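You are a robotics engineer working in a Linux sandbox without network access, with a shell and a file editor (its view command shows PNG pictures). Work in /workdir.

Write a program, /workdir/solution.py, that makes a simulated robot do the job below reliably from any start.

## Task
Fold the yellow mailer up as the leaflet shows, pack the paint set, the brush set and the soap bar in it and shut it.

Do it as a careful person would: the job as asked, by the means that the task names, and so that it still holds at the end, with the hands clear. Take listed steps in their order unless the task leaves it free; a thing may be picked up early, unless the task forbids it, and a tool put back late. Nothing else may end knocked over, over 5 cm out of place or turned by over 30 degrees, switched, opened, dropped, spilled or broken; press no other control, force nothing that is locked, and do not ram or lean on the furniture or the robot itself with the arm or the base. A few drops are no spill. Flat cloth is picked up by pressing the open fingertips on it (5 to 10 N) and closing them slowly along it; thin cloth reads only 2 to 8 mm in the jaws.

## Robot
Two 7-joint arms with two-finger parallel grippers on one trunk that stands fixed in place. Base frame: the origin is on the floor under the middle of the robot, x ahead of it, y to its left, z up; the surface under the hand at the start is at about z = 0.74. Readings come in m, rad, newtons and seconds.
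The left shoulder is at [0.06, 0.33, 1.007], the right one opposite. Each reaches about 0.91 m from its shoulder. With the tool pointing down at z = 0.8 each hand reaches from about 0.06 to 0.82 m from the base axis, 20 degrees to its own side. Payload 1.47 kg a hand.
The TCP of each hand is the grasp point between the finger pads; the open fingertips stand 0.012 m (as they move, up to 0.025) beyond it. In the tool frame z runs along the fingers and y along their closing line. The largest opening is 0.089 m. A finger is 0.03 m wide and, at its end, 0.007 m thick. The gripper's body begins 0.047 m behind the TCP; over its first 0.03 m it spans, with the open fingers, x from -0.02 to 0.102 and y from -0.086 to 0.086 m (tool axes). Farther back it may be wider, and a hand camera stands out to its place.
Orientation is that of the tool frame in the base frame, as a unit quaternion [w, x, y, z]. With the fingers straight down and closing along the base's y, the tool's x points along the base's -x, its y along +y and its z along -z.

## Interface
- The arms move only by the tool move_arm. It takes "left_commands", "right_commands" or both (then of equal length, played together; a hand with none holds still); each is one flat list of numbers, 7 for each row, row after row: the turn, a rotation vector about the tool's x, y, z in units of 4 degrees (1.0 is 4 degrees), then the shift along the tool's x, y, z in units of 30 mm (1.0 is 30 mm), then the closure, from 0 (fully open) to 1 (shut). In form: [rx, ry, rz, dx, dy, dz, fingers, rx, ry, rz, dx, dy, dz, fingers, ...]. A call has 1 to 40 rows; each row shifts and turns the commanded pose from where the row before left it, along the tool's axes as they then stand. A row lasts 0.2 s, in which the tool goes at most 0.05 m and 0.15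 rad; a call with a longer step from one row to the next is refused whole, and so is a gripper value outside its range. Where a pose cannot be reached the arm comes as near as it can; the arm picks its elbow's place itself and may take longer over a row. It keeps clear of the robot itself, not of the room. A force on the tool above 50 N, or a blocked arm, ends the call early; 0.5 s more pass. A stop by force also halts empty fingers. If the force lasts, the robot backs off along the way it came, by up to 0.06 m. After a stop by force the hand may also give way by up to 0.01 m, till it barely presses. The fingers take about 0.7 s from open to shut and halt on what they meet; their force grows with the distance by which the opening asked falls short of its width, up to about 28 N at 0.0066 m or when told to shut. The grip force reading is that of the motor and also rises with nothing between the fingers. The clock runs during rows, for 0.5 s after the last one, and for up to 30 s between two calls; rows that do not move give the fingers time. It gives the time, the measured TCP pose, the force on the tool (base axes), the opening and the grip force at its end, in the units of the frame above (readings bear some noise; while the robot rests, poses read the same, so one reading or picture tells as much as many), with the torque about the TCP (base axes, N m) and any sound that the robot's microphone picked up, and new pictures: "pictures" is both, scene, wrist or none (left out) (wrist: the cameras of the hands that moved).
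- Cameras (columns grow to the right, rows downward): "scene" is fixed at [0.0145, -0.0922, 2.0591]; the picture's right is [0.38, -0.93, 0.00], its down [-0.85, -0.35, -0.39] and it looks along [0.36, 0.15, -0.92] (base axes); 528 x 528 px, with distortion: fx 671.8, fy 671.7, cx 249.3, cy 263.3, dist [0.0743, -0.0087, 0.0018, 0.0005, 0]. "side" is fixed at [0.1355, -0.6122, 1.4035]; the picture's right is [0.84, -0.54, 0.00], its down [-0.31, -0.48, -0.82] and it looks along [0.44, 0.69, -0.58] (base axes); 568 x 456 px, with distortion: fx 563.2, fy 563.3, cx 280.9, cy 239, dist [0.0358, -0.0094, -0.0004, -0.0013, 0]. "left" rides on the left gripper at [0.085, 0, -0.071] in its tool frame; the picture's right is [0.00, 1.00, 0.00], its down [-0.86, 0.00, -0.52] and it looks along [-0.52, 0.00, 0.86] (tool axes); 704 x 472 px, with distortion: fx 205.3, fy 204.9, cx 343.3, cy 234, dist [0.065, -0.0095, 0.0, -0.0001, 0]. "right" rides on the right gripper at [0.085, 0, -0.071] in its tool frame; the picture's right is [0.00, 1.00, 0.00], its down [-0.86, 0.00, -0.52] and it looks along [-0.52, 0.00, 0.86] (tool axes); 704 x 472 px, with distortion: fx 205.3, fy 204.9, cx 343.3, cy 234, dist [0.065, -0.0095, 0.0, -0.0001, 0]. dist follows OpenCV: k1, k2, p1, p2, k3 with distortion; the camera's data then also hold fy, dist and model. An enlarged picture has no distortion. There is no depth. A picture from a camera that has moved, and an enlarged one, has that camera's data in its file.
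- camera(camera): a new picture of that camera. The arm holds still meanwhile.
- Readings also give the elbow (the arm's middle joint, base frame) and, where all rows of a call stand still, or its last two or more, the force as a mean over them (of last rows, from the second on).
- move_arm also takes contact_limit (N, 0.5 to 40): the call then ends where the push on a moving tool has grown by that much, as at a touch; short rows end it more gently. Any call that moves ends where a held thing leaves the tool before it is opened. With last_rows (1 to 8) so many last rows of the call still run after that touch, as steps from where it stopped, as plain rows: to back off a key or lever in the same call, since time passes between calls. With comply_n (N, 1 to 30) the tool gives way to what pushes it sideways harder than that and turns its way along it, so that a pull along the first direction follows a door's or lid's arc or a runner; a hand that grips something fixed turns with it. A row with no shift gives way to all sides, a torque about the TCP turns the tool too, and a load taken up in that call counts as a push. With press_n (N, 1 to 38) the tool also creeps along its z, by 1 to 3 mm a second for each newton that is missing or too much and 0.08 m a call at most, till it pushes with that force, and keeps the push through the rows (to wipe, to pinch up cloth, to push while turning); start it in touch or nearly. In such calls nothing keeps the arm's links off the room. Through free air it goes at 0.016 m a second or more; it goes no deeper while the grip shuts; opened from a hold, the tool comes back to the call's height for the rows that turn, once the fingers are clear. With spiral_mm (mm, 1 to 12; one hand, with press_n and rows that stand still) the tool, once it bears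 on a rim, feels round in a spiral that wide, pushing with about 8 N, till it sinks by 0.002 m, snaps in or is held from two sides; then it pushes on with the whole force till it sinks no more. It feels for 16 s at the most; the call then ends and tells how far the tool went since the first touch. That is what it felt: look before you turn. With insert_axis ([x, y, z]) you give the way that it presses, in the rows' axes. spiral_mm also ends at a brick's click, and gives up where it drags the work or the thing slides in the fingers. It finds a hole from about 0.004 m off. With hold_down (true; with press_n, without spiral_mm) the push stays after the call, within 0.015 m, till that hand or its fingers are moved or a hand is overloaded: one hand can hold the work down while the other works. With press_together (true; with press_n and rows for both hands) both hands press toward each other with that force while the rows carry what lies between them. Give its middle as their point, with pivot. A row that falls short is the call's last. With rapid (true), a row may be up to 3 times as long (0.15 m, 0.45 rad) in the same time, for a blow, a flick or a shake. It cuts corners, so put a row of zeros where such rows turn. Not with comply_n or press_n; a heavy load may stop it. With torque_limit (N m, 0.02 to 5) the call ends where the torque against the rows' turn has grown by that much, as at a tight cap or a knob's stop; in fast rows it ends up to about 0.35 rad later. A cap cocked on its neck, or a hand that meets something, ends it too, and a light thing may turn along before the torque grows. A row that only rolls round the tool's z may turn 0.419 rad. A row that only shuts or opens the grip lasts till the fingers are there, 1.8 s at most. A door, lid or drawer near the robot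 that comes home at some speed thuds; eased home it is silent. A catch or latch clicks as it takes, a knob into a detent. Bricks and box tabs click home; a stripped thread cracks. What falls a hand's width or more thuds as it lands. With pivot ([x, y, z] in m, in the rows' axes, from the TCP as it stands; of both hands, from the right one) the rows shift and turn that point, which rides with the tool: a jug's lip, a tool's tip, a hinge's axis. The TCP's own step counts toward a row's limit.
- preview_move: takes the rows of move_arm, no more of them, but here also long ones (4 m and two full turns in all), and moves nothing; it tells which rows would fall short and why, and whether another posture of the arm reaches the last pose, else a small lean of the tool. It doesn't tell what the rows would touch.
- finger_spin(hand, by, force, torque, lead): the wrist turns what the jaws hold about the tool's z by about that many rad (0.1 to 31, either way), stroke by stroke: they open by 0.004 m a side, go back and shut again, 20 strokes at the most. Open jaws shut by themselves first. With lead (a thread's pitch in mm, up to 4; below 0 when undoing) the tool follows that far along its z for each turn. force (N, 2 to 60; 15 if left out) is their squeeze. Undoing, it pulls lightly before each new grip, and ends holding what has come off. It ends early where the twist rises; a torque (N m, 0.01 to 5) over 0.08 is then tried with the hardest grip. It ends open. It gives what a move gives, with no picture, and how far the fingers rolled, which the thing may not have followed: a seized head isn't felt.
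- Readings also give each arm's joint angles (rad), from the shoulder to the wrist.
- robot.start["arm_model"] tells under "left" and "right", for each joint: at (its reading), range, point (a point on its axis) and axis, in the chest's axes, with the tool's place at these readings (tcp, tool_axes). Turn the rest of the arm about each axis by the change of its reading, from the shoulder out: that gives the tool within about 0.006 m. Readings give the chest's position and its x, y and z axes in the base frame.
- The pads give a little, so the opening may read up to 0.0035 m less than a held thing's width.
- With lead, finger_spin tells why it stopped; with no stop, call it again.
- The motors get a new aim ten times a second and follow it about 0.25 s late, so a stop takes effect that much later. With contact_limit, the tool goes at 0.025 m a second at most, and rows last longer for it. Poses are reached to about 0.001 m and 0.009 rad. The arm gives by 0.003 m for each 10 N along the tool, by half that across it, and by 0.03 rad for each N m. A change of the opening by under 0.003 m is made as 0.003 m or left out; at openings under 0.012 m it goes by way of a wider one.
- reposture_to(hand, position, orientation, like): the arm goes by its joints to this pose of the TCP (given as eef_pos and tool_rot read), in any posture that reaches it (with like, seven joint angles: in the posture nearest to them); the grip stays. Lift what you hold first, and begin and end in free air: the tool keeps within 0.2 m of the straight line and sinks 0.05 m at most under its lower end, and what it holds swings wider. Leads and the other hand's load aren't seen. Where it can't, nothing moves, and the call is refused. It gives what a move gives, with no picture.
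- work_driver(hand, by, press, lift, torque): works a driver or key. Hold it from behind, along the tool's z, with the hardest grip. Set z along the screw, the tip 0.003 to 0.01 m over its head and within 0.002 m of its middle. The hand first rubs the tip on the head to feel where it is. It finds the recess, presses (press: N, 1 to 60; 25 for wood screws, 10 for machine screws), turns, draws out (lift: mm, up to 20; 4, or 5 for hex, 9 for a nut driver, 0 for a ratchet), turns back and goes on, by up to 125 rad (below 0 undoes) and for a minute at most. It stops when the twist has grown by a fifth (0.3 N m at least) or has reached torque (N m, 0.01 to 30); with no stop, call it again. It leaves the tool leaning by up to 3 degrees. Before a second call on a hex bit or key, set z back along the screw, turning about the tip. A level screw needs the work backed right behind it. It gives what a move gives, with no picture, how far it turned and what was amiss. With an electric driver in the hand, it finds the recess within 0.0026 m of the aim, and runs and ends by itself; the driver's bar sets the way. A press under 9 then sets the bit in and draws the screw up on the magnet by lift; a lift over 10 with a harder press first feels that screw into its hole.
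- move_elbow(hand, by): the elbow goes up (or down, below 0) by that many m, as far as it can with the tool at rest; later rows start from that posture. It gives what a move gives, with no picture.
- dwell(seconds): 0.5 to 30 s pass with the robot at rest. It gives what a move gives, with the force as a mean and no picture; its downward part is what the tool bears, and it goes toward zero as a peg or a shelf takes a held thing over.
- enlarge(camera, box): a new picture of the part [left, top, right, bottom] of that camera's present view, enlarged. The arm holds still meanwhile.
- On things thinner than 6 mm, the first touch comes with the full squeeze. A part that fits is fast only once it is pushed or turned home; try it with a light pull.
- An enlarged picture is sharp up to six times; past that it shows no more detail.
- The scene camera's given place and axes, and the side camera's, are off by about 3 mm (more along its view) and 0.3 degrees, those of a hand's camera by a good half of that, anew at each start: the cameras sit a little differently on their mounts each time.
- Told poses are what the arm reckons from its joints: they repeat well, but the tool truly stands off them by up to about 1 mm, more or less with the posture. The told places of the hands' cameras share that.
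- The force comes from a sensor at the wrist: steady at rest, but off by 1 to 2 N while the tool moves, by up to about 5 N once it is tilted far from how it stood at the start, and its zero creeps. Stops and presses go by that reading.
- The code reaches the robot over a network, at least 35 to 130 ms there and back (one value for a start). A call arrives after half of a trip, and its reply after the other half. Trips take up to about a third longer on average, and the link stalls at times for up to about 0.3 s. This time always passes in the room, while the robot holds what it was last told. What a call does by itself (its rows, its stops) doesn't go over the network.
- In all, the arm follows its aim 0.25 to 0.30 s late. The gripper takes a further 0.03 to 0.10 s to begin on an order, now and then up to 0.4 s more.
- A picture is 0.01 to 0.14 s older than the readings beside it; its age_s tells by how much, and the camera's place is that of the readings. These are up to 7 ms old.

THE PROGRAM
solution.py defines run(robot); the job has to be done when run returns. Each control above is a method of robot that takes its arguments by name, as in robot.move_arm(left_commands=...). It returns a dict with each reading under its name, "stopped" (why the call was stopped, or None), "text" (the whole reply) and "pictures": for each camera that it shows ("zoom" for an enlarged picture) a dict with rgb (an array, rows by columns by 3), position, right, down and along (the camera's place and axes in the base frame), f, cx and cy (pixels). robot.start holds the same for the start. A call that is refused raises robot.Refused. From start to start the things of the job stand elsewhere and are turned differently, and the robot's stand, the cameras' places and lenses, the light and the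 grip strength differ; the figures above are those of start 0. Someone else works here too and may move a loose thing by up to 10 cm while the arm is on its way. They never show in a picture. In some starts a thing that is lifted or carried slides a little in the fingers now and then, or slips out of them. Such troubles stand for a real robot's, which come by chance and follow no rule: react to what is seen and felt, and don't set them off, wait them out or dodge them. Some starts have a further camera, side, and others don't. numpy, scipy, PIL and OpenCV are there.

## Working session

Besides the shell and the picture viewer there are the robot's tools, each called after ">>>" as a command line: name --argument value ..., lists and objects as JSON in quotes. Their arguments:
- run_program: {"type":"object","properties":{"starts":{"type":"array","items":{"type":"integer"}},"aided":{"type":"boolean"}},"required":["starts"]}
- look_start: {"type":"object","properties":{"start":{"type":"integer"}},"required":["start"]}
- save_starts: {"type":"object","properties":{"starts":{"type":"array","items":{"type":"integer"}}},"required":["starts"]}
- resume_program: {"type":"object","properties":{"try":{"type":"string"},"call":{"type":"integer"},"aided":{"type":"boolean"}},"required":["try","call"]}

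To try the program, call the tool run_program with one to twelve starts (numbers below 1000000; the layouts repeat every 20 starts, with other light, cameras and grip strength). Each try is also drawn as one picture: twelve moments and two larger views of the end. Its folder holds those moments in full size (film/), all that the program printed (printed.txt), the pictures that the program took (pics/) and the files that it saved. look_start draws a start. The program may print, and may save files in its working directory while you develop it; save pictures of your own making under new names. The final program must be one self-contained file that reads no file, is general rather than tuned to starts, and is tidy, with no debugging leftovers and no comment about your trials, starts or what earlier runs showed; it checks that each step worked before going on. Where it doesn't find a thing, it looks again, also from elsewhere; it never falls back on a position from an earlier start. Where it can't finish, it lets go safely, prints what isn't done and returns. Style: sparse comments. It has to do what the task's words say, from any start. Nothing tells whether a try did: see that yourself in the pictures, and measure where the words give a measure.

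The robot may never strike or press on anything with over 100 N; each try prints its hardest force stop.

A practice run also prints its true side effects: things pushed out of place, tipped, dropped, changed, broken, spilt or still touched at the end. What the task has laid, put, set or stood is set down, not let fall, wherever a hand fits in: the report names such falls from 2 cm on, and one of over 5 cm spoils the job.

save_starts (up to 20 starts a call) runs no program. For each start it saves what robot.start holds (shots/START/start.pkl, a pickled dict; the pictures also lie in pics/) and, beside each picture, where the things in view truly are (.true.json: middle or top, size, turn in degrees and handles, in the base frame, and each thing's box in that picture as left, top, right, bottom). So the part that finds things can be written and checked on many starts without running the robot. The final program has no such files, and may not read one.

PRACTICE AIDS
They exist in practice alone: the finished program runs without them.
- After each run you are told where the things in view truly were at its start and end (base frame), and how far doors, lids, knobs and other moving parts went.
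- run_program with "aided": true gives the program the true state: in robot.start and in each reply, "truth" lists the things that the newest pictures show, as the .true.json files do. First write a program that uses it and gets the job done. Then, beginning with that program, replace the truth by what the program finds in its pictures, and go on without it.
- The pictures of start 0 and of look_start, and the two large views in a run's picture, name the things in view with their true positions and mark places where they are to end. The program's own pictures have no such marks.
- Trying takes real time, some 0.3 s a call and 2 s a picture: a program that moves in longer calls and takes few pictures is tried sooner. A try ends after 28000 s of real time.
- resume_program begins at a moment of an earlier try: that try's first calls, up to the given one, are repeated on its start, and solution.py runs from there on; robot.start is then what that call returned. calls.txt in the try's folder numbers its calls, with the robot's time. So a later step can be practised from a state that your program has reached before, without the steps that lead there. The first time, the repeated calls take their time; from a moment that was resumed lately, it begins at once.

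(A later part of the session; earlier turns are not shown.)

```bash
cd /workdir; ls; ls runs | tail -30; wc -l src/*
```

```text
__pycache__
dev
mk
mkfinal
pics
runs
shots
solution.py
src
start0
state_ears.pkl
072_start58
073_start44
074_start41
074_start42
074_start48
074_start49
074_start52
074_start56
074_start57
074_start59
074_start63
074_start66
074_start70
074_start74
075_start63
076_start57
077_start63
078_start63
079_start60
079_start61
079_start64
079_start65
079_start67
079_start69
079_start71
079_start73
079_start75
079_start77
079_start83
079_start86
  284 src/core.py
   98 src/dev.py
  167 src/fold.py
  656 src/job.py
   26 src/main.py
  313 src/sight.py
 1544 total
```

```bash
cd /workdir; cat src/job.py
```

```text
class Worker(Arms):
    """Moves and looks, with poses given in the mailer's frame."""

    def __init__(self, robot):
        super().__init__(robot)
        self.sight = Sight()
        self.box, self.loose, self.views = None, {}, []
        self.folds = dict.fromkeys(self.sight.mailer.panels, 0)

    def shoot(self, names=CAMERAS):
        return [self.sight.view(name, self.call("camera", camera=name)["pictures"][name]) for name in names]

    def expect(self, folds, spread=12):
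        self.folds.update(folds)
        self.loose.update(dict.fromkeys(folds, spread))

    def look(self, options=({},)):
        """Finds the mailer; the options are other ways in which it may be folded."""
        self.views = self.shoot()
        loose = {**self.loose, **{name: 8 for folds in options for name in folds}}
        found = self.sight.follow(self.views, self.box, [{**self.folds, **folds} for folds in options], loose)
        need(found, "the mailer isn't seen as it should be")
        (self.box, self.folds), self.loose = found, {}

    def look_around(self, options=({},)):
        """Finds the mailer with the hands parked or, failing that, from above it."""
        with suppress(Trouble):
            return self.look(options)
        for hand, side in SIDE.items():
            self.travel(hand, Pose([480, 190 * side, HIGH + 30], aim(-Z, side * Y), OPEN))
        self.look(options)
        for hand in SIDE:
            self.park(hand)

    def move(self, hand, path, **how):
        path = path if isinstance(path, list) else [path]
        return self.go(**{hand: [self.box @ p for p in path]}, **how)

    def approach(self, hand, pose, by=25, height=HIGH, speed=60):
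        self.travel(hand, (self.box @ pose).back(by), height)
        self.move(hand, pose, speed=speed)

    def hover(self, hand, pose, height=HIGH):
        """Goes to a pose near the loose mailer and makes sure that it still stands there."""
        for _ in range(4):
            before = self.box
            self.travel(hand, before @ pose, height)
            self.look()
            if apart(before, self.box) < 15:
                return self.move(hand, pose)
        raise Trouble("the mailer keeps moving")

    def pinch(self, hand, pose, what):
        self.move(hand, pose.opened(0), rest=4)
        need(1.5 < self.gap(hand) < 5, f"the {what} isn't in the {hand} hand")
        self.holding.add(hand)

    def leave(self, hand, by=60, gap=None):
        self.holding.discard(hand)
        if gap is not None:
            self.go(**{hand: self.aimed[hand].opened(gap)}, rest=1)
        self.go(**{hand: self.aimed[hand].back(by)}, speed=120)

    def park(self, hand):
        self.travel(hand, resting(hand))
        if np.abs(np.subtract(self.last[hand + "_joint angles"], REST)).max() > 0.5:
            self.unwind(hand)

    def press(self, hand, force, pull=None):
        """Presses down; with pull, it also draws toward the robot with that force."""
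        for _ in range(4):
            felt = self.force(hand)
            missing = vec(0 if pull is None else pull - felt[0], 0, max(0, force - felt[2]))
            if np.linalg.norm(missing) > 3:
                self.go(**{hand: self.aimed[hand].moved(-missing / (2, 2, 2.8))}, speed=20, rest=1)

    def let_go(self):
        """Frees the hands after a mishap: what is carried is set down, and the hand that holds the mailer down leaves last."""
        for hand in sorted(SIDE, key=lambda hand: (self.force(hand)[2] > 6, hand in self.holding, self.aimed[hand].p[2])):
            carrying = self.holding == {hand} and self.gap(hand) > 1.5 and self.last[hand + "_grip_force"] > 4
            self.holding.discard(hand)
            drop = self.aimed[hand].p[2] - (0 if self.gap(hand) > 20 else 40)
            with suppress(Trouble):
                if carrying and drop > 0:
                    self.go(**{hand: self.aimed[hand].moved(-Z * drop)}, speed=25, options={"contact_limit": 4})
                if self.aimed[hand].p[2] < HIGH - 20:
                    self.leave(hand, 80, min(OPEN, self.gap(hand) + 16) if self.gap(hand) > 1 else None)
        for hand in SIDE:
            with suppress(Trouble):
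                self.park(hand)

    def attempt(self, step, arguments, options):
        """Does a step; after a mishap it looks at what has become of the mailer and tries again."""
        for tries in range(7):
            try:
                if tries:
                    self.expect({name: angle for name, angle in self.folds.items() if angle > 10}, 8)
                    self.look_around([{}] + options)
                getattr(self, step)(*arguments)
                return True
            except Trouble as trouble:
                print(f"{step.replace('_', ' ')}: {trouble}")
                self.let_go()
        return False


class Packer(Worker):
    """Finds the table and the things to pack, and carries them."""

    def survey(self):
        first = [self.sight.view(name, self.robot.start["pictures"][name]) for name in CAMERAS]
        found = self.sight.follow(first, None, [self.folds], {})
        self.box = found[0] if found else None
        for hand in SIDE:
            self.park(hand)
        self.look_around()
        self.sight.correct(first, self.sight.drift)
        views = self.views + first
        self.edge = self.sight.front_edge(views)
        need(self.edge, "the table's edge isn't seen")
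        self.ground = grid((550, 0), (450, 750), 5)
        bare = np.any([view.above(view.table, self.ground) for view in views], 0) & (self.ground[..., 0] > self.edge)
        self.bare = cv2.medianBlur(bare.astype(np.uint8), 5) > 0
        self.brink = flat(max(self.edge + 82, 323), 0, 0)
        self.bench = flat(np.clip(520, self.edge + 95, self.edge + 300), 0, 0)
        self.midway = flat(min(self.bench.p[0], self.edge + 135), 0, 0)
        self.items, self.packed = {name: self.sight.item(views, name) for name in ITEMS}, {}
        for name in ITEMS:
            self.items[name] = self.items[name] or self.seek(name)

    def inside(self, place):
        return (np.abs(self.box.inverse() @ place.p)[:2] < (62, 93)).all()

    def check_items(self):
        """Takes the items' places from the last look; one that lies outside the mailer counts as not packed."""
        for name in ITEMS:
            seen = self.sight.item(self.views, name)
            if seen and (name in self.items or not self.inside(seen)):
                self.items[name] = seen

    def find(self, views, name, near=None):
        """An item's place: on the table, in the mailer, or on another item."""
        seen = self.sight.item(views, name, near.p[:2], (200, 200)) if near else self.sight.item(views, name)
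        newest = {view.name: view for view in self.views + views}.values()
        loose = {other: place for other, place in self.items.items() if place and other != name}
        if not seen and near and not self.inside(near):
            seen = self.sight.piled(views, name, near.p * (1, 1, 0), loose)
        if not seen or self.inside(seen):
            packed = {other: self.box @ place for other, place in self.packed.items() if other != name}
            seen = self.sight.piled(newest, name, self.box @ (Z * slot(name, "left").p), packed) or seen
        for place in loose.values():
            seen = seen or self.sight.piled(newest, name, place.p * (1, 1, 0), loose)
        return seen

    def seek(self, name):
        self.views = self.shoot()
        spot = self.find(self.views, name)
        lookouts = [Pose([x, y, HIGH], aim(-Z, X), OPEN) for x, y in ((420, 400), (420, -400), (600, 300), (600, -300))]
        if self.folds["back"] > 45:
            lookouts.insert(0, self.box @ Pose([-15, 10, 100], aim(-Z, -X), 60))
        for pose in lookouts:
            if spot is None:
                hand = "left" if pose.p[1] > -200 else "right"
                self.travel(hand, pose)
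                spot = self.find(self.shoot(["scene", hand]), name)
                self.park(hand)
        need(spot, f"the {name} isn't seen")
        return spot

    def patch(self, *shapes):
        """The cells of the table's map that lie within the hulls of some sets of points."""
        cells = np.zeros(self.bare.shape, np.uint8)
        for points in shapes:
            corners = np.rint((points - self.ground[0, 0])[:, 1::-1] / 5).astype(np.int32)
            cv2.fillConvexPoly(cells, cv2.convexHull(corners), 1)
        return cells > 0

    def footprint(self, name, margin):
        half = vec(*ITEMS[name][:2], 0) / 2 + margin
        return self.patch(self.items[name] @ (half * [(1, 1, 0), (1, -1, 0), (-1, -1, 0), (-1, 1, 0)]))

    def work_area(self, dragging):
        shapes = [[(place.p[0] + u, v, 0) for place in (self.midway, self.bench) for u in (-130, 190) for v in (-335, 335)]]
        if dragging:
            places = [between(self.box, self.brink, t) for t in np.linspace(0, 1, 8)] + [self.midway]
            shapes += [place @ (self.sight.mailer.points * 1.05) for place in places]
        return self.patch(*map(np.array, shapes))

    def item_grip(self, name):
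        """The hand for an item, the item's frame with x toward the camera, the grip in it and a sideways lean."""
        spot, (_, width, height) = self.items[name], ITEMS[name]
        hand = "left" if spot.p[1] > 0 else "right"
        gap = width + (13 if self.inside(spot) else 24)
        choices = []
        for place in (spot, spot @ flat(0, 0, 180)):
            twist = abs(wrap(place.heading - bearing(spot.p - SHOULDER[hand])))
            camera = place @ (X * 110)
            crowded = camera[0] > self.edge + 470 and abs(camera[1]) < 400 or self.inside(spot) and camera[0] > self.box.p[0] + 30
            for pitch in range(-30, 31, 5):
                for roll in range(-8, 9, 4):
                    tip = max(height - 9, 3 + 16 * sin(abs(pitch)) + 45 * sin(abs(roll)))
                    grip, lean = Pose(Z * tip, turn(Y, pitch) @ aim(-Z, X), gap), about(Z * tip, X, roll)
                    if np.linalg.norm(wrist_from_shoulder(hand, place @ lean @ grip)) < REACH:
                        cost = abs(pitch) + 3 * abs(roll) + twist / 100 + 500 * (twist > 160) + 100 * crowded
                        choices.append((cost, len(choices), place, grip, lean))
        need(choices, f"the {name} is out of reach")
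        return hand, *min(choices)[2:]

    def take(self, name):
        """Lifts an item a little; returns the hand and its grip in the item's frame."""
        width = ITEMS[name][1]
        for _ in range(6):
            hand, place, grip, lean = self.item_grip(name)
            self.reach(hand, (place @ lean @ grip).back(70))
            seen = self.find(self.shoot([hand]), name, place)
            if seen is None:
                self.park(hand)
                self.items[name] = self.seek(name)
                continue
            self.items[name] = seen
            if np.linalg.norm(seen.p - place.p) > 25 or abs(wrap(seen.heading - place.heading, 180)) > 15:
                continue
            if self.inside(seen) and (np.abs(self.box.inverse() @ seen.p - slot(name, hand).p)[:2] > (18, 9)).any():
                self.centre(hand, name)
                continue
            pose = Pose(seen.p, turn(Z, place.heading + wrap(seen.heading - place.heading, 180))) @ lean @ grip
            self.go(**{hand: pose.back(28)}, speed=70)
            self.go(**{hand: pose}, speed=25, options={"contact_limit": 8})
            self.go(**{hand: self.aimed[hand].opened(width - 3)}, rest=4)
            self.go(**{hand: self.aimed[hand].moved(Z * 30)}, speed=80, rest=1)
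            if self.carries(hand, name):
                self.holding.add(hand)
                return hand, grip.opened(width - 3)
            self.note("missed", hand)
            self.leave(hand, 60, grip.gap)
        raise Trouble(f"the {name} couldn't be picked up")

    def reach(self, hand, pose):
        """Goes to a pose over an item; over the mailer the hand comes down in front of the lid."""
        if self.inside(pose) and not self.inside(self.aimed[hand]):
            self.travel(hand, Pose(self.box @ vec(-25, 0, 110), pose.R, pose.gap))
        self.travel(hand, pose, 0 if self.inside(pose) else HIGH)

    def centre(self, hand, name):
        """Drags an item that has fallen into the mailer by its top to where the jaws fit round it."""
        spot, holder = self.box.inverse() @ self.items[name], OTHER[hand]
        way = self.box.R @ (slot(name, hand).p - spot.p) * (1, 1, 0)
        self.approach(holder, rim_hold(SIDE[holder]), 30, speed=25)
        self.press(holder, 16)
        top = Pose(spot.p + Z * 12, aim(-Z, -X), 0)
        self.move(hand, top.back(65), rest=2)
        self.move(hand, top, speed=25, options={"contact_limit": 3})
        pressed = self.aimed[hand].back(-1)
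        self.go(**{hand: [pressed, pressed.moved(way)]}, speed=25, rest=1)
        self.note("centred", hand, holder)
        self.leave(hand, 70)
        self.leave(holder, 40)
        self.park(holder)
        self.items[name] = self.items[name].moved(way)

    def carries(self, hand, name):
        return abs(self.gap(hand) - ITEMS[name][1]) < 2 and self.last[hand + "_grip_force"] > 4

    def set_down(self, hand, name, pose):
        self.go(**{hand: pose.moved(Z * 12)}, speed=80)
        for force in (3, 6):
            self.go(**{hand: pose.moved(-Z * 3)}, speed=12, options={"contact_limit": force})
            need(self.carries(hand, name), f"the {name} has left the hand")
            if self.pose(hand).p[2] < pose.p[2] + 4:
                break
        need(self.pose(hand).p[2] < pose.p[2] + 9, f"the {name} doesn't go all the way down")
        self.note("down " + name, hand)
        self.leave(hand, 30, ITEMS[name][1] + 6)

    def handy(self, hand):
        """The cells of the table's map on a hand's side that it reaches with ease."""
        away = np.linalg.norm((self.ground - SHOULDER[hand])[..., :2], axis=2)
        return (np.abs(away - 450) < 150) & (self.ground[..., 1] * SIDE[hand] > 0)

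    def carry(self, hand, name, goal):
        """Carries an item low over the table, by a point that keeps it from passing over the others."""
        start = self.aimed[hand]
        others = [self.footprint(other, 0) for other in self.items if other != name]
        free = self.patch(self.ground[self.bare]) & ~np.any(others, 0)
        risk = np.maximum(0, ITEMS[name][0] / 2 + 25 - 5 * cv2.distanceTransform(free.astype(np.uint8), cv2.DIST_L2, 3))
        points = np.vstack([goal.p, self.ground[self.handy(hand) & self.bare & ~self.work_area(False)]]) * (1, 1, 0)
        cost = 30.0 * (np.arange(len(points)) > 0)
        for end in (start.p * (1, 1, 0), points[0]):
            cells = (np.linspace(end, points, 20) - self.ground[0, 0])[..., 1::-1] / 5
            cost += np.linalg.norm(points - end, axis=1) * (1 + View.read(risk, cells).mean(0) / 3)
        self.note(f"via {cost.argmin()} {points[cost.argmin()]} from {start.p} to {goal.p}")
< truncated lines 294-370 >
... for view in self.views if view.name == hand], name, held.p[:2], (120, 120), held.p[2])
        slid = (held.inverse() @ seen.p)[0] if seen else 0
        self.note(f"slid {seen and held.inverse() @ seen.p} true {TR.get(name) and held.inverse() @ (vec(*TR[name]['centre']) * 1e3 - Z * 740)}")
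        return grip.moved(-X * slid * (abs(slid) > 6))


class Folder(Packer):
    def at_brink(self, slack=0):
        off = self.box.p - self.brink.p
        return abs(off[0]) < 4 + slack and abs(off[1]) < 15 + slack and abs(self.box.heading) < 3 + slack / 2

    def drag(self):
        """Slides and turns the blank toward the table's edge under the fingertips of both hands."""
        before, askew = self.box, wrap(self.box.heading, 90)
        twist = np.clip(-before.heading, -55 - askew, 55 - askew)
        goal = between(before, self.brink, -twist / before.heading if twist else 1)
        first = spots = drag_spots(round(before.heading / 90))
        touch = lambda places, z: {hand: [drag_touch(place @ spots[hand]).moved(Z * z) for place in places] for hand in SIDE}
        for hand, poses in touch([before], 40).items():
            self.travel(hand, poses[0])
        self.look()
        if apart(before, self.box) > 15 or self.in_the_way(True):
            return
        self.go(**touch([self.box], 6), speed=80)
        self.go(**touch([self.box], -4.5), speed=25, rest=1)
        for _ in range(5):
            # The fingertips slip a little, so a stroke must be short enough to keep them on the card.
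            way = apart(self.box, goal) + 1
            places = [between(self.box, goal, t) for t in steps(0, min(1 + 2 / (way + 4), 120 / way), 40 / way)]
            self.go(**touch(places, -4.5), speed=80, rest=1)
            self.note("dragged", *SIDE)
            self.box = places[-1]
            self.look()
            spots = {hand: self.box.inverse() @ self.aimed[hand].p for hand in SIDE}
            near = self.at_brink() if apart(goal, self.brink) < 1 else apart(self.box, goal) < 30
            if near or max(np.linalg.norm((spots[hand] - first[hand])[:2]) for hand in SIDE) > 35:
                break
        self.go(**{hand: self.aimed[hand].moved(Z * 60) for hand in SIDE}, speed=120)

    def bring_to_edge(self):
        """Brings the blank's front wall over the table's edge; the left hand ends up holding the blank down."""
        for _ in range(14):
            self.clear(True)
            if not self.at_brink():
                self.drag()
                for hand in SIDE:
                    self.park(hand)
                if not self.at_brink():
                    continue
            self.hover("left", blank_hold().moved(Z * 40))
            self.move("left", blank_hold().moved(Z * 6), speed=80)
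            self.move("left", blank_hold().moved(-Z * 3.5), speed=25, rest=1)
            self.press("left", 18, 2)
            self.look()
            if self.at_brink(4):
                return
            self.leave("left", 40)
        raise Trouble("the mailer can't be brought to the table's edge")

    def scoop_front(self):
        self.bring_to_edge()
        self.approach("right", scoop(0, -9), 40, 200, 80)
        self.move("right", scoop(0, 2), speed=25)
        self.move("right", [scoop(a, 2 if a <= 30 else 1) for a in steps(0, 65, 5)], speed=40)
        self.note("scooped", *SIDE)
        self.move("right", [front_grip(65, -42, gap=8), front_grip(65, -42)], speed=30, rest=2)
        self.leave("left", 40)
        self.pinch("right", front_grip(65, -42), "front wall")
        self.park("left")

    def raise_front(self):
        angle = max(65, self.folds["front"])
        if angle > 65:
            self.take_front("right", angle, self.box, 0)
        else:
            self.scoop_front()
        self.box = (self.midway if self.midway.p[0] < 450 else self.brink).moved(Z * 1.5)
        self.move("right", front_grip(angle, -42), speed=80)
        self.move("right", [front_grip(a, -42) for a in steps(angle, 136, 7)], speed=80)
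        self.dwell(25)
        self.move("right", [front_grip(a, -42) for a in steps(136, 80, 7)], speed=80)
        self.expect({"front": 80}, 3)
        self.look()

    def raise_back(self):
        if "right" not in self.holding:
            if self.folds["back"] > 68:
                return
            self.take_front("right", 80, self.midway, 0)
        grip = self.box.inverse() @ self.aimed["right"]
        carry = lambda a: self.box @ hung(a) @ about(FRONT, Y, -0.3 * a) @ grip
        self.go(right=[carry(a) for a in steps(0, 36, 4)], speed=120)
        self.approach("left", hung(36) @ back_grip(0, 50), 90, speed=80)
        self.pinch("left", hung(36) @ back_grip(0), "back wall")
        down = steps(36, 0, 3)
        self.go(right=[carry(a) for a in down], left=[self.box @ hung(a) @ back_grip(78 * (1 - a / 36)) for a in down], speed=100)
        self.leave("right", 60, 30)
        self.travel("right", self.box @ Pose([-60, -300, 200], aim(-Z, -Y)), 200)
        self.park("right")
        self.move("left", [pitched((a - 78) * 0.2) @ back_grip(a) for a in steps(78, 136, 6)], speed=100)
        self.dwell(25)
        self.move("left", [pitched(max(0, a - 90) * 0.25) @ back_grip(a) for a in steps(136, 88, 6)], speed=100)
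        self.leave("left", 100, 40)
        self.park("left")
        self.expect({"front": 80, "back": 78})
        self.look()
        need(self.folds["back"] > 68, "the back wall doesn't stay up")

    def take_front(self, hand, angle, place, lean=12):
        """Takes the mailer by its front wall and slides it to a place."""
        side = SIDE[hand]
        grip = front_grip(angle, 42 * side, lean=lean, gap=40, side=side)
        self.hover(hand, grip.back(60))
        self.move(hand, grip, speed=120)
        self.pinch(hand, grip, "front wall")
        self.box = place
        self.move(hand, grip.opened(0), speed=80)

    def fold_ears(self, hand):
        side, holder = SIDE[hand], OTHER[hand]
        self.clear()
        self.take_front(holder, 84, self.bench)
        for end, most in ((1, 157), (-1, 150)):
            self.approach(hand, ear_push(side, end, -20).moved(X * end * 7), 60, HIGH if end > 0 else 100, 100)
            self.move(hand, [ear_push(side, end, a) for a in steps(-20, most, 12)], speed=70, rest=10)
            eased = ear_push(side, end, most - 30)
            self.move(hand, [eased, eased.back(70)], speed=100)
        self.park(hand)
        self.leave(holder, 60, 30)
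        self.park(holder)
        self.expect({hand + " front ear": 83, hand + " back ear": 83, "front": 80, "back": 73}, 10)
        self.look()
        need(min(self.folds[f"{hand} {end} ear"] for end in ("front", "back")) > 68, f"the {hand} ears don't stay in")

    def crease_side(self, far):
        """Rolls the mailer onto a side flap, so that the flap stays off the table afterwards."""
        hand, side = OTHER[far], SIDE[far]
        self.take_front(hand, np.clip(self.folds["front"], 84, 88), self.bench)
        grip = self.box.inverse() @ self.aimed[hand]
        rolls = [about(vec(0, 93 * side, 0), -side * X, a).moved(-side * Y * a * 1.7) @ grip for a in np.linspace(0, 60, 9)]
        self.move(hand, rolls[1:], speed=120, rest=5)
        self.move(hand, rolls[-2:1:-1], speed=120)
        self.move(hand, grip, speed=25, options={"contact_limit": 12})
        self.leave(hand, 60, 30)
        self.expect({far + " outer": 27})

    def roll(self, hand, path):
        need(not self.move(hand, path, speed=40, options={"contact_limit": 11}), f"the {hand} inner wall is stuck")

    def press_ears(self, hand):
        """Pressing on the far ears holds the mailer and pulls the front and back walls upright."""
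        self.travel(hand, self.box @ ear_press(SIDE[hand], 0).moved(Z * 5), 90)
        self.move(hand, [ear_press(SIDE[hand], t) for t in np.linspace(0, 1, 6)], speed=15)
        self.press(hand, 14)
        need(self.force(hand)[2] > 5, f"the {hand} ears aren't held down")

    def lock_tabs(self, hand):
        """Swings the inner wall's tabs over their slots; rocking the eased jaws works them in."""
        side = SIDE[hand]
        self.roll(hand, [side_roll(side, 155), side_pinch(side, 33, -5)])
        self.note("low", hand, OTHER[hand])
        self.move(hand, [side_pinch(side, *s) for s in ((29, -4), (25, -2), (21, -1), (17, 0), (13, 0), (8, 0), (0, 0))], rest=3)
        self.note("pinched", hand, OTHER[hand])
        rocking = [side_jaws(side, (-7, height), lean, 14) for height, lean in ((8, -6), (8, -6), (5, -11), (5, -11), (5, -11), (3, -3))]
        for _ in range(3 if self.gap(hand) < 14 else 0):
            caught = self.clicks
            self.move(hand, rocking, spin=4, rest=1)
            self.note("swept", hand, OTHER[hand])
            if caught:
                break

    def roll_side(self, hand):
        side, holder = SIDE[hand], OTHER[hand]
        rolled = self.folds[hand + " top"] + self.folds[hand + " inner"] > 70
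        bare_ears = self.folds[holder + " inner"] < 45
        self.clear()
        if self.folds[hand + " outer"] < 15:
            self.crease_side(hand)
        self.hover(holder, floor_hold(-side).back(80), 100)
        if rolled and bare_ears:
            self.press_ears(holder)
        else:
            self.move(holder, floor_hold(-side).back(10), speed=80)
            self.move(holder, floor_hold(-side), speed=25)
            self.press(holder, 18)
        first = side_raise(side, 10).moved(side * Y * 30)
        if rolled:
            first = side_roll(side, 60).opened(OPEN).moved(side * Y * 60 * cos(self.folds[hand + " outer"]))
        self.go(**{hand: self.aimed[hand].opened(first.gap)})
        self.reposture(hand, self.box @ first.moved(Z * 150 + side * Y * 30), [-1.6, 1.3, 1.2, 2.45, -0.7, 0.7, -2.9])
        self.move(hand, first.moved(Z * 25))
        self.move(hand, [first] + [side_raise(side, a) for a in np.arange(10, 91, 10) if not rolled], speed=70)
        self.move(hand, [side_roll(side, a) for a in steps(50 if rolled else 0, 85, 10)], speed=40)
        if bare_ears and not rolled:
            self.press_ears(holder)
        self.note("held", hand, holder)
        self.roll(hand, [side_roll(side, a) for a in steps(85, 145, 10)])
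        self.clicks, holding = 0, self.aimed[holder]
        # Where the tabs don't catch, the mailer is set free to centre itself in the jaws.
        for lift in (0, 20, 0, 20, 0):
            self.go(**{holder: holding.moved(Z * lift)}, speed=20)
            self.lock_tabs(hand)
            if self.clicks:
                break
        self.move(hand, side_pinch(side, 32, 0, 12).moved(side * Y * 8), speed=30)
        self.leave(hand, 70)
        self.leave(holder, 70)
        if not self.clicks:
            self.check_side(hand)
        self.move(hand, [Pose([-4, 89 * side, z], DOWN, 0) for z in (82, 80, 78, 76, 66)], speed=30)
        self.press(hand, 27)
        self.note("seated", hand)
        need(self.clicks or self.pose(hand).p[2] < 66.4, f"the {hand} wall's tabs aren't in their slots")
        self.leave(hand, 50)
        self.park(holder)
        self.park(hand)
        self.check_side(hand)

    def check_side(self, hand):
        self.expect({name: angle for name, angle in self.folds.items() if "ear" in name}, 5)
        self.look([side_locked(hand), side_sprung(hand)])
        need(self.folds[hand + " outer"] > 80, f"the {hand} wall has sprung open")

    def fold_wings(self):
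        lid = self.folds["lid"]
        grips = {hand: wing_grip(side, self.folds[hand + " wing"], lid, 50) for hand, side in SIDE.items()}
        self.travel("right", self.box @ grips["right"].back(70))
        self.hover("left", grips["left"].back(70))
        self.move("right", grips["right"].back(70))
        self.go(**{hand: self.box @ grip for hand, grip in grips.items()}, speed=70)
        self.go(**{hand: self.aimed[hand].opened(0) for hand in SIDE}, rest=4)
        need(all(1.5 < self.gap(hand) < 5 for hand in SIDE), "the lid's wings aren't in the hands")
        states = lambda wing: [(wing + (94 - wing) * t, lid) for t in steps(0, 1, 0.085)] + [(94, a) for a in steps(lid, 57, 5)]
        self.go(**{hand: [self.box @ wing_grip(side, *s) for s in states(self.folds[hand + " wing"])] for hand, side in SIDE.items()}, speed=80)
        self.dwell(20)
        self.go(**{hand: self.aimed[hand].opened(16) for hand in SIDE}, rest=1)
        self.go(**{hand: self.aimed[hand].back(50) for hand in SIDE}, speed=80)
        for hand in SIDE:
            self.park(hand)
        self.expect({"lid": 32, "left wing": 86, "right wing": 86})
        self.look()
        need(min(self.folds[hand + " wing"] for hand in SIDE) > 75, "the lid's wings aren't in the mailer")

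    def reopen_lid(self):
        """Lifts the lid by a tuck flap that has stayed outside."""
        lid, fold = self.folds["lid"], self.folds["tuck"]
        self.approach("left", tuck_lift(lid, fold, 24), 70)
        self.pinch("left", tuck_lift(lid, fold), "tuck flap")
        self.move("left", [tuck_lift(a, fold) for a in steps(lid, 34, 6)], speed=60)
        self.note("lifted", "left")
        self.leave("left", 60, 30)
        self.park("left")
        self.expect({"lid": 40})
        self.look()
        need(self.folds["lid"] < 58, "the lid doesn't open again")

    def crease_tuck(self):
        lid, fold = self.folds["lid"], self.folds["tuck"]
        self.approach("left", tuck_grip(lid, fold, 70), 70, speed=100)
        self.pinch("left", tuck_grip(lid, fold), "tuck flap")
        self.move("left", [tuck_grip(np.interp(a, [fold, 87], [lid, 45]), a) for a in steps(fold, 87, 8)], speed=80)
        self.dwell(12)
        self.move("left", [tuck_grip(np.interp(a, [52, 87], [lid, 45]), a) for a in steps(87, 52, 8)], speed=80)
        self.leave("left", 60, 30)

    def shut_lid(self):
        self.hover("right", rim_hold(-1).back(30))
        self.move("right", rim_hold(-1), speed=25)
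        self.press("right", 20, 2)
        if self.folds["lid"] > 58 and self.folds["tuck"] < 75:
            self.reopen_lid()
        if self.folds["tuck"] < 40:
            self.crease_tuck()
        self.travel("left", self.box @ tuck_reach(15))
        self.move("left", [tuck_reach(a) for a in steps(15, 55, 8)], speed=60)
        self.move("left", [tuck_jaws(55, a) for a in steps(55, 122, 8)], speed=40)
        self.note("tuck", "left")
        self.move("left", [tuck_jaws(a, 122) for a in steps(55, 68, 3)], speed=30)
        self.move("left", [lid_push(68, 44)] + [lid_push(a) for a in np.linspace(68, 93, 6)], speed=30, rest=1)
        self.note("shut", "left")
        self.dwell(20)
        for hand in SIDE:
            self.leave(hand, 40)
            self.park(hand)
        self.expect({"lid": 90, "tuck": 89, "left wing": 89, "right wing": 89}, 8)
        self.look([{}, {"lid": 60, "tuck": 60}, {"lid": 76, "tuck": 48}])
        need(self.folds["lid"] > 86 and self.folds["tuck"] > 75, "the lid doesn't stay shut")
```

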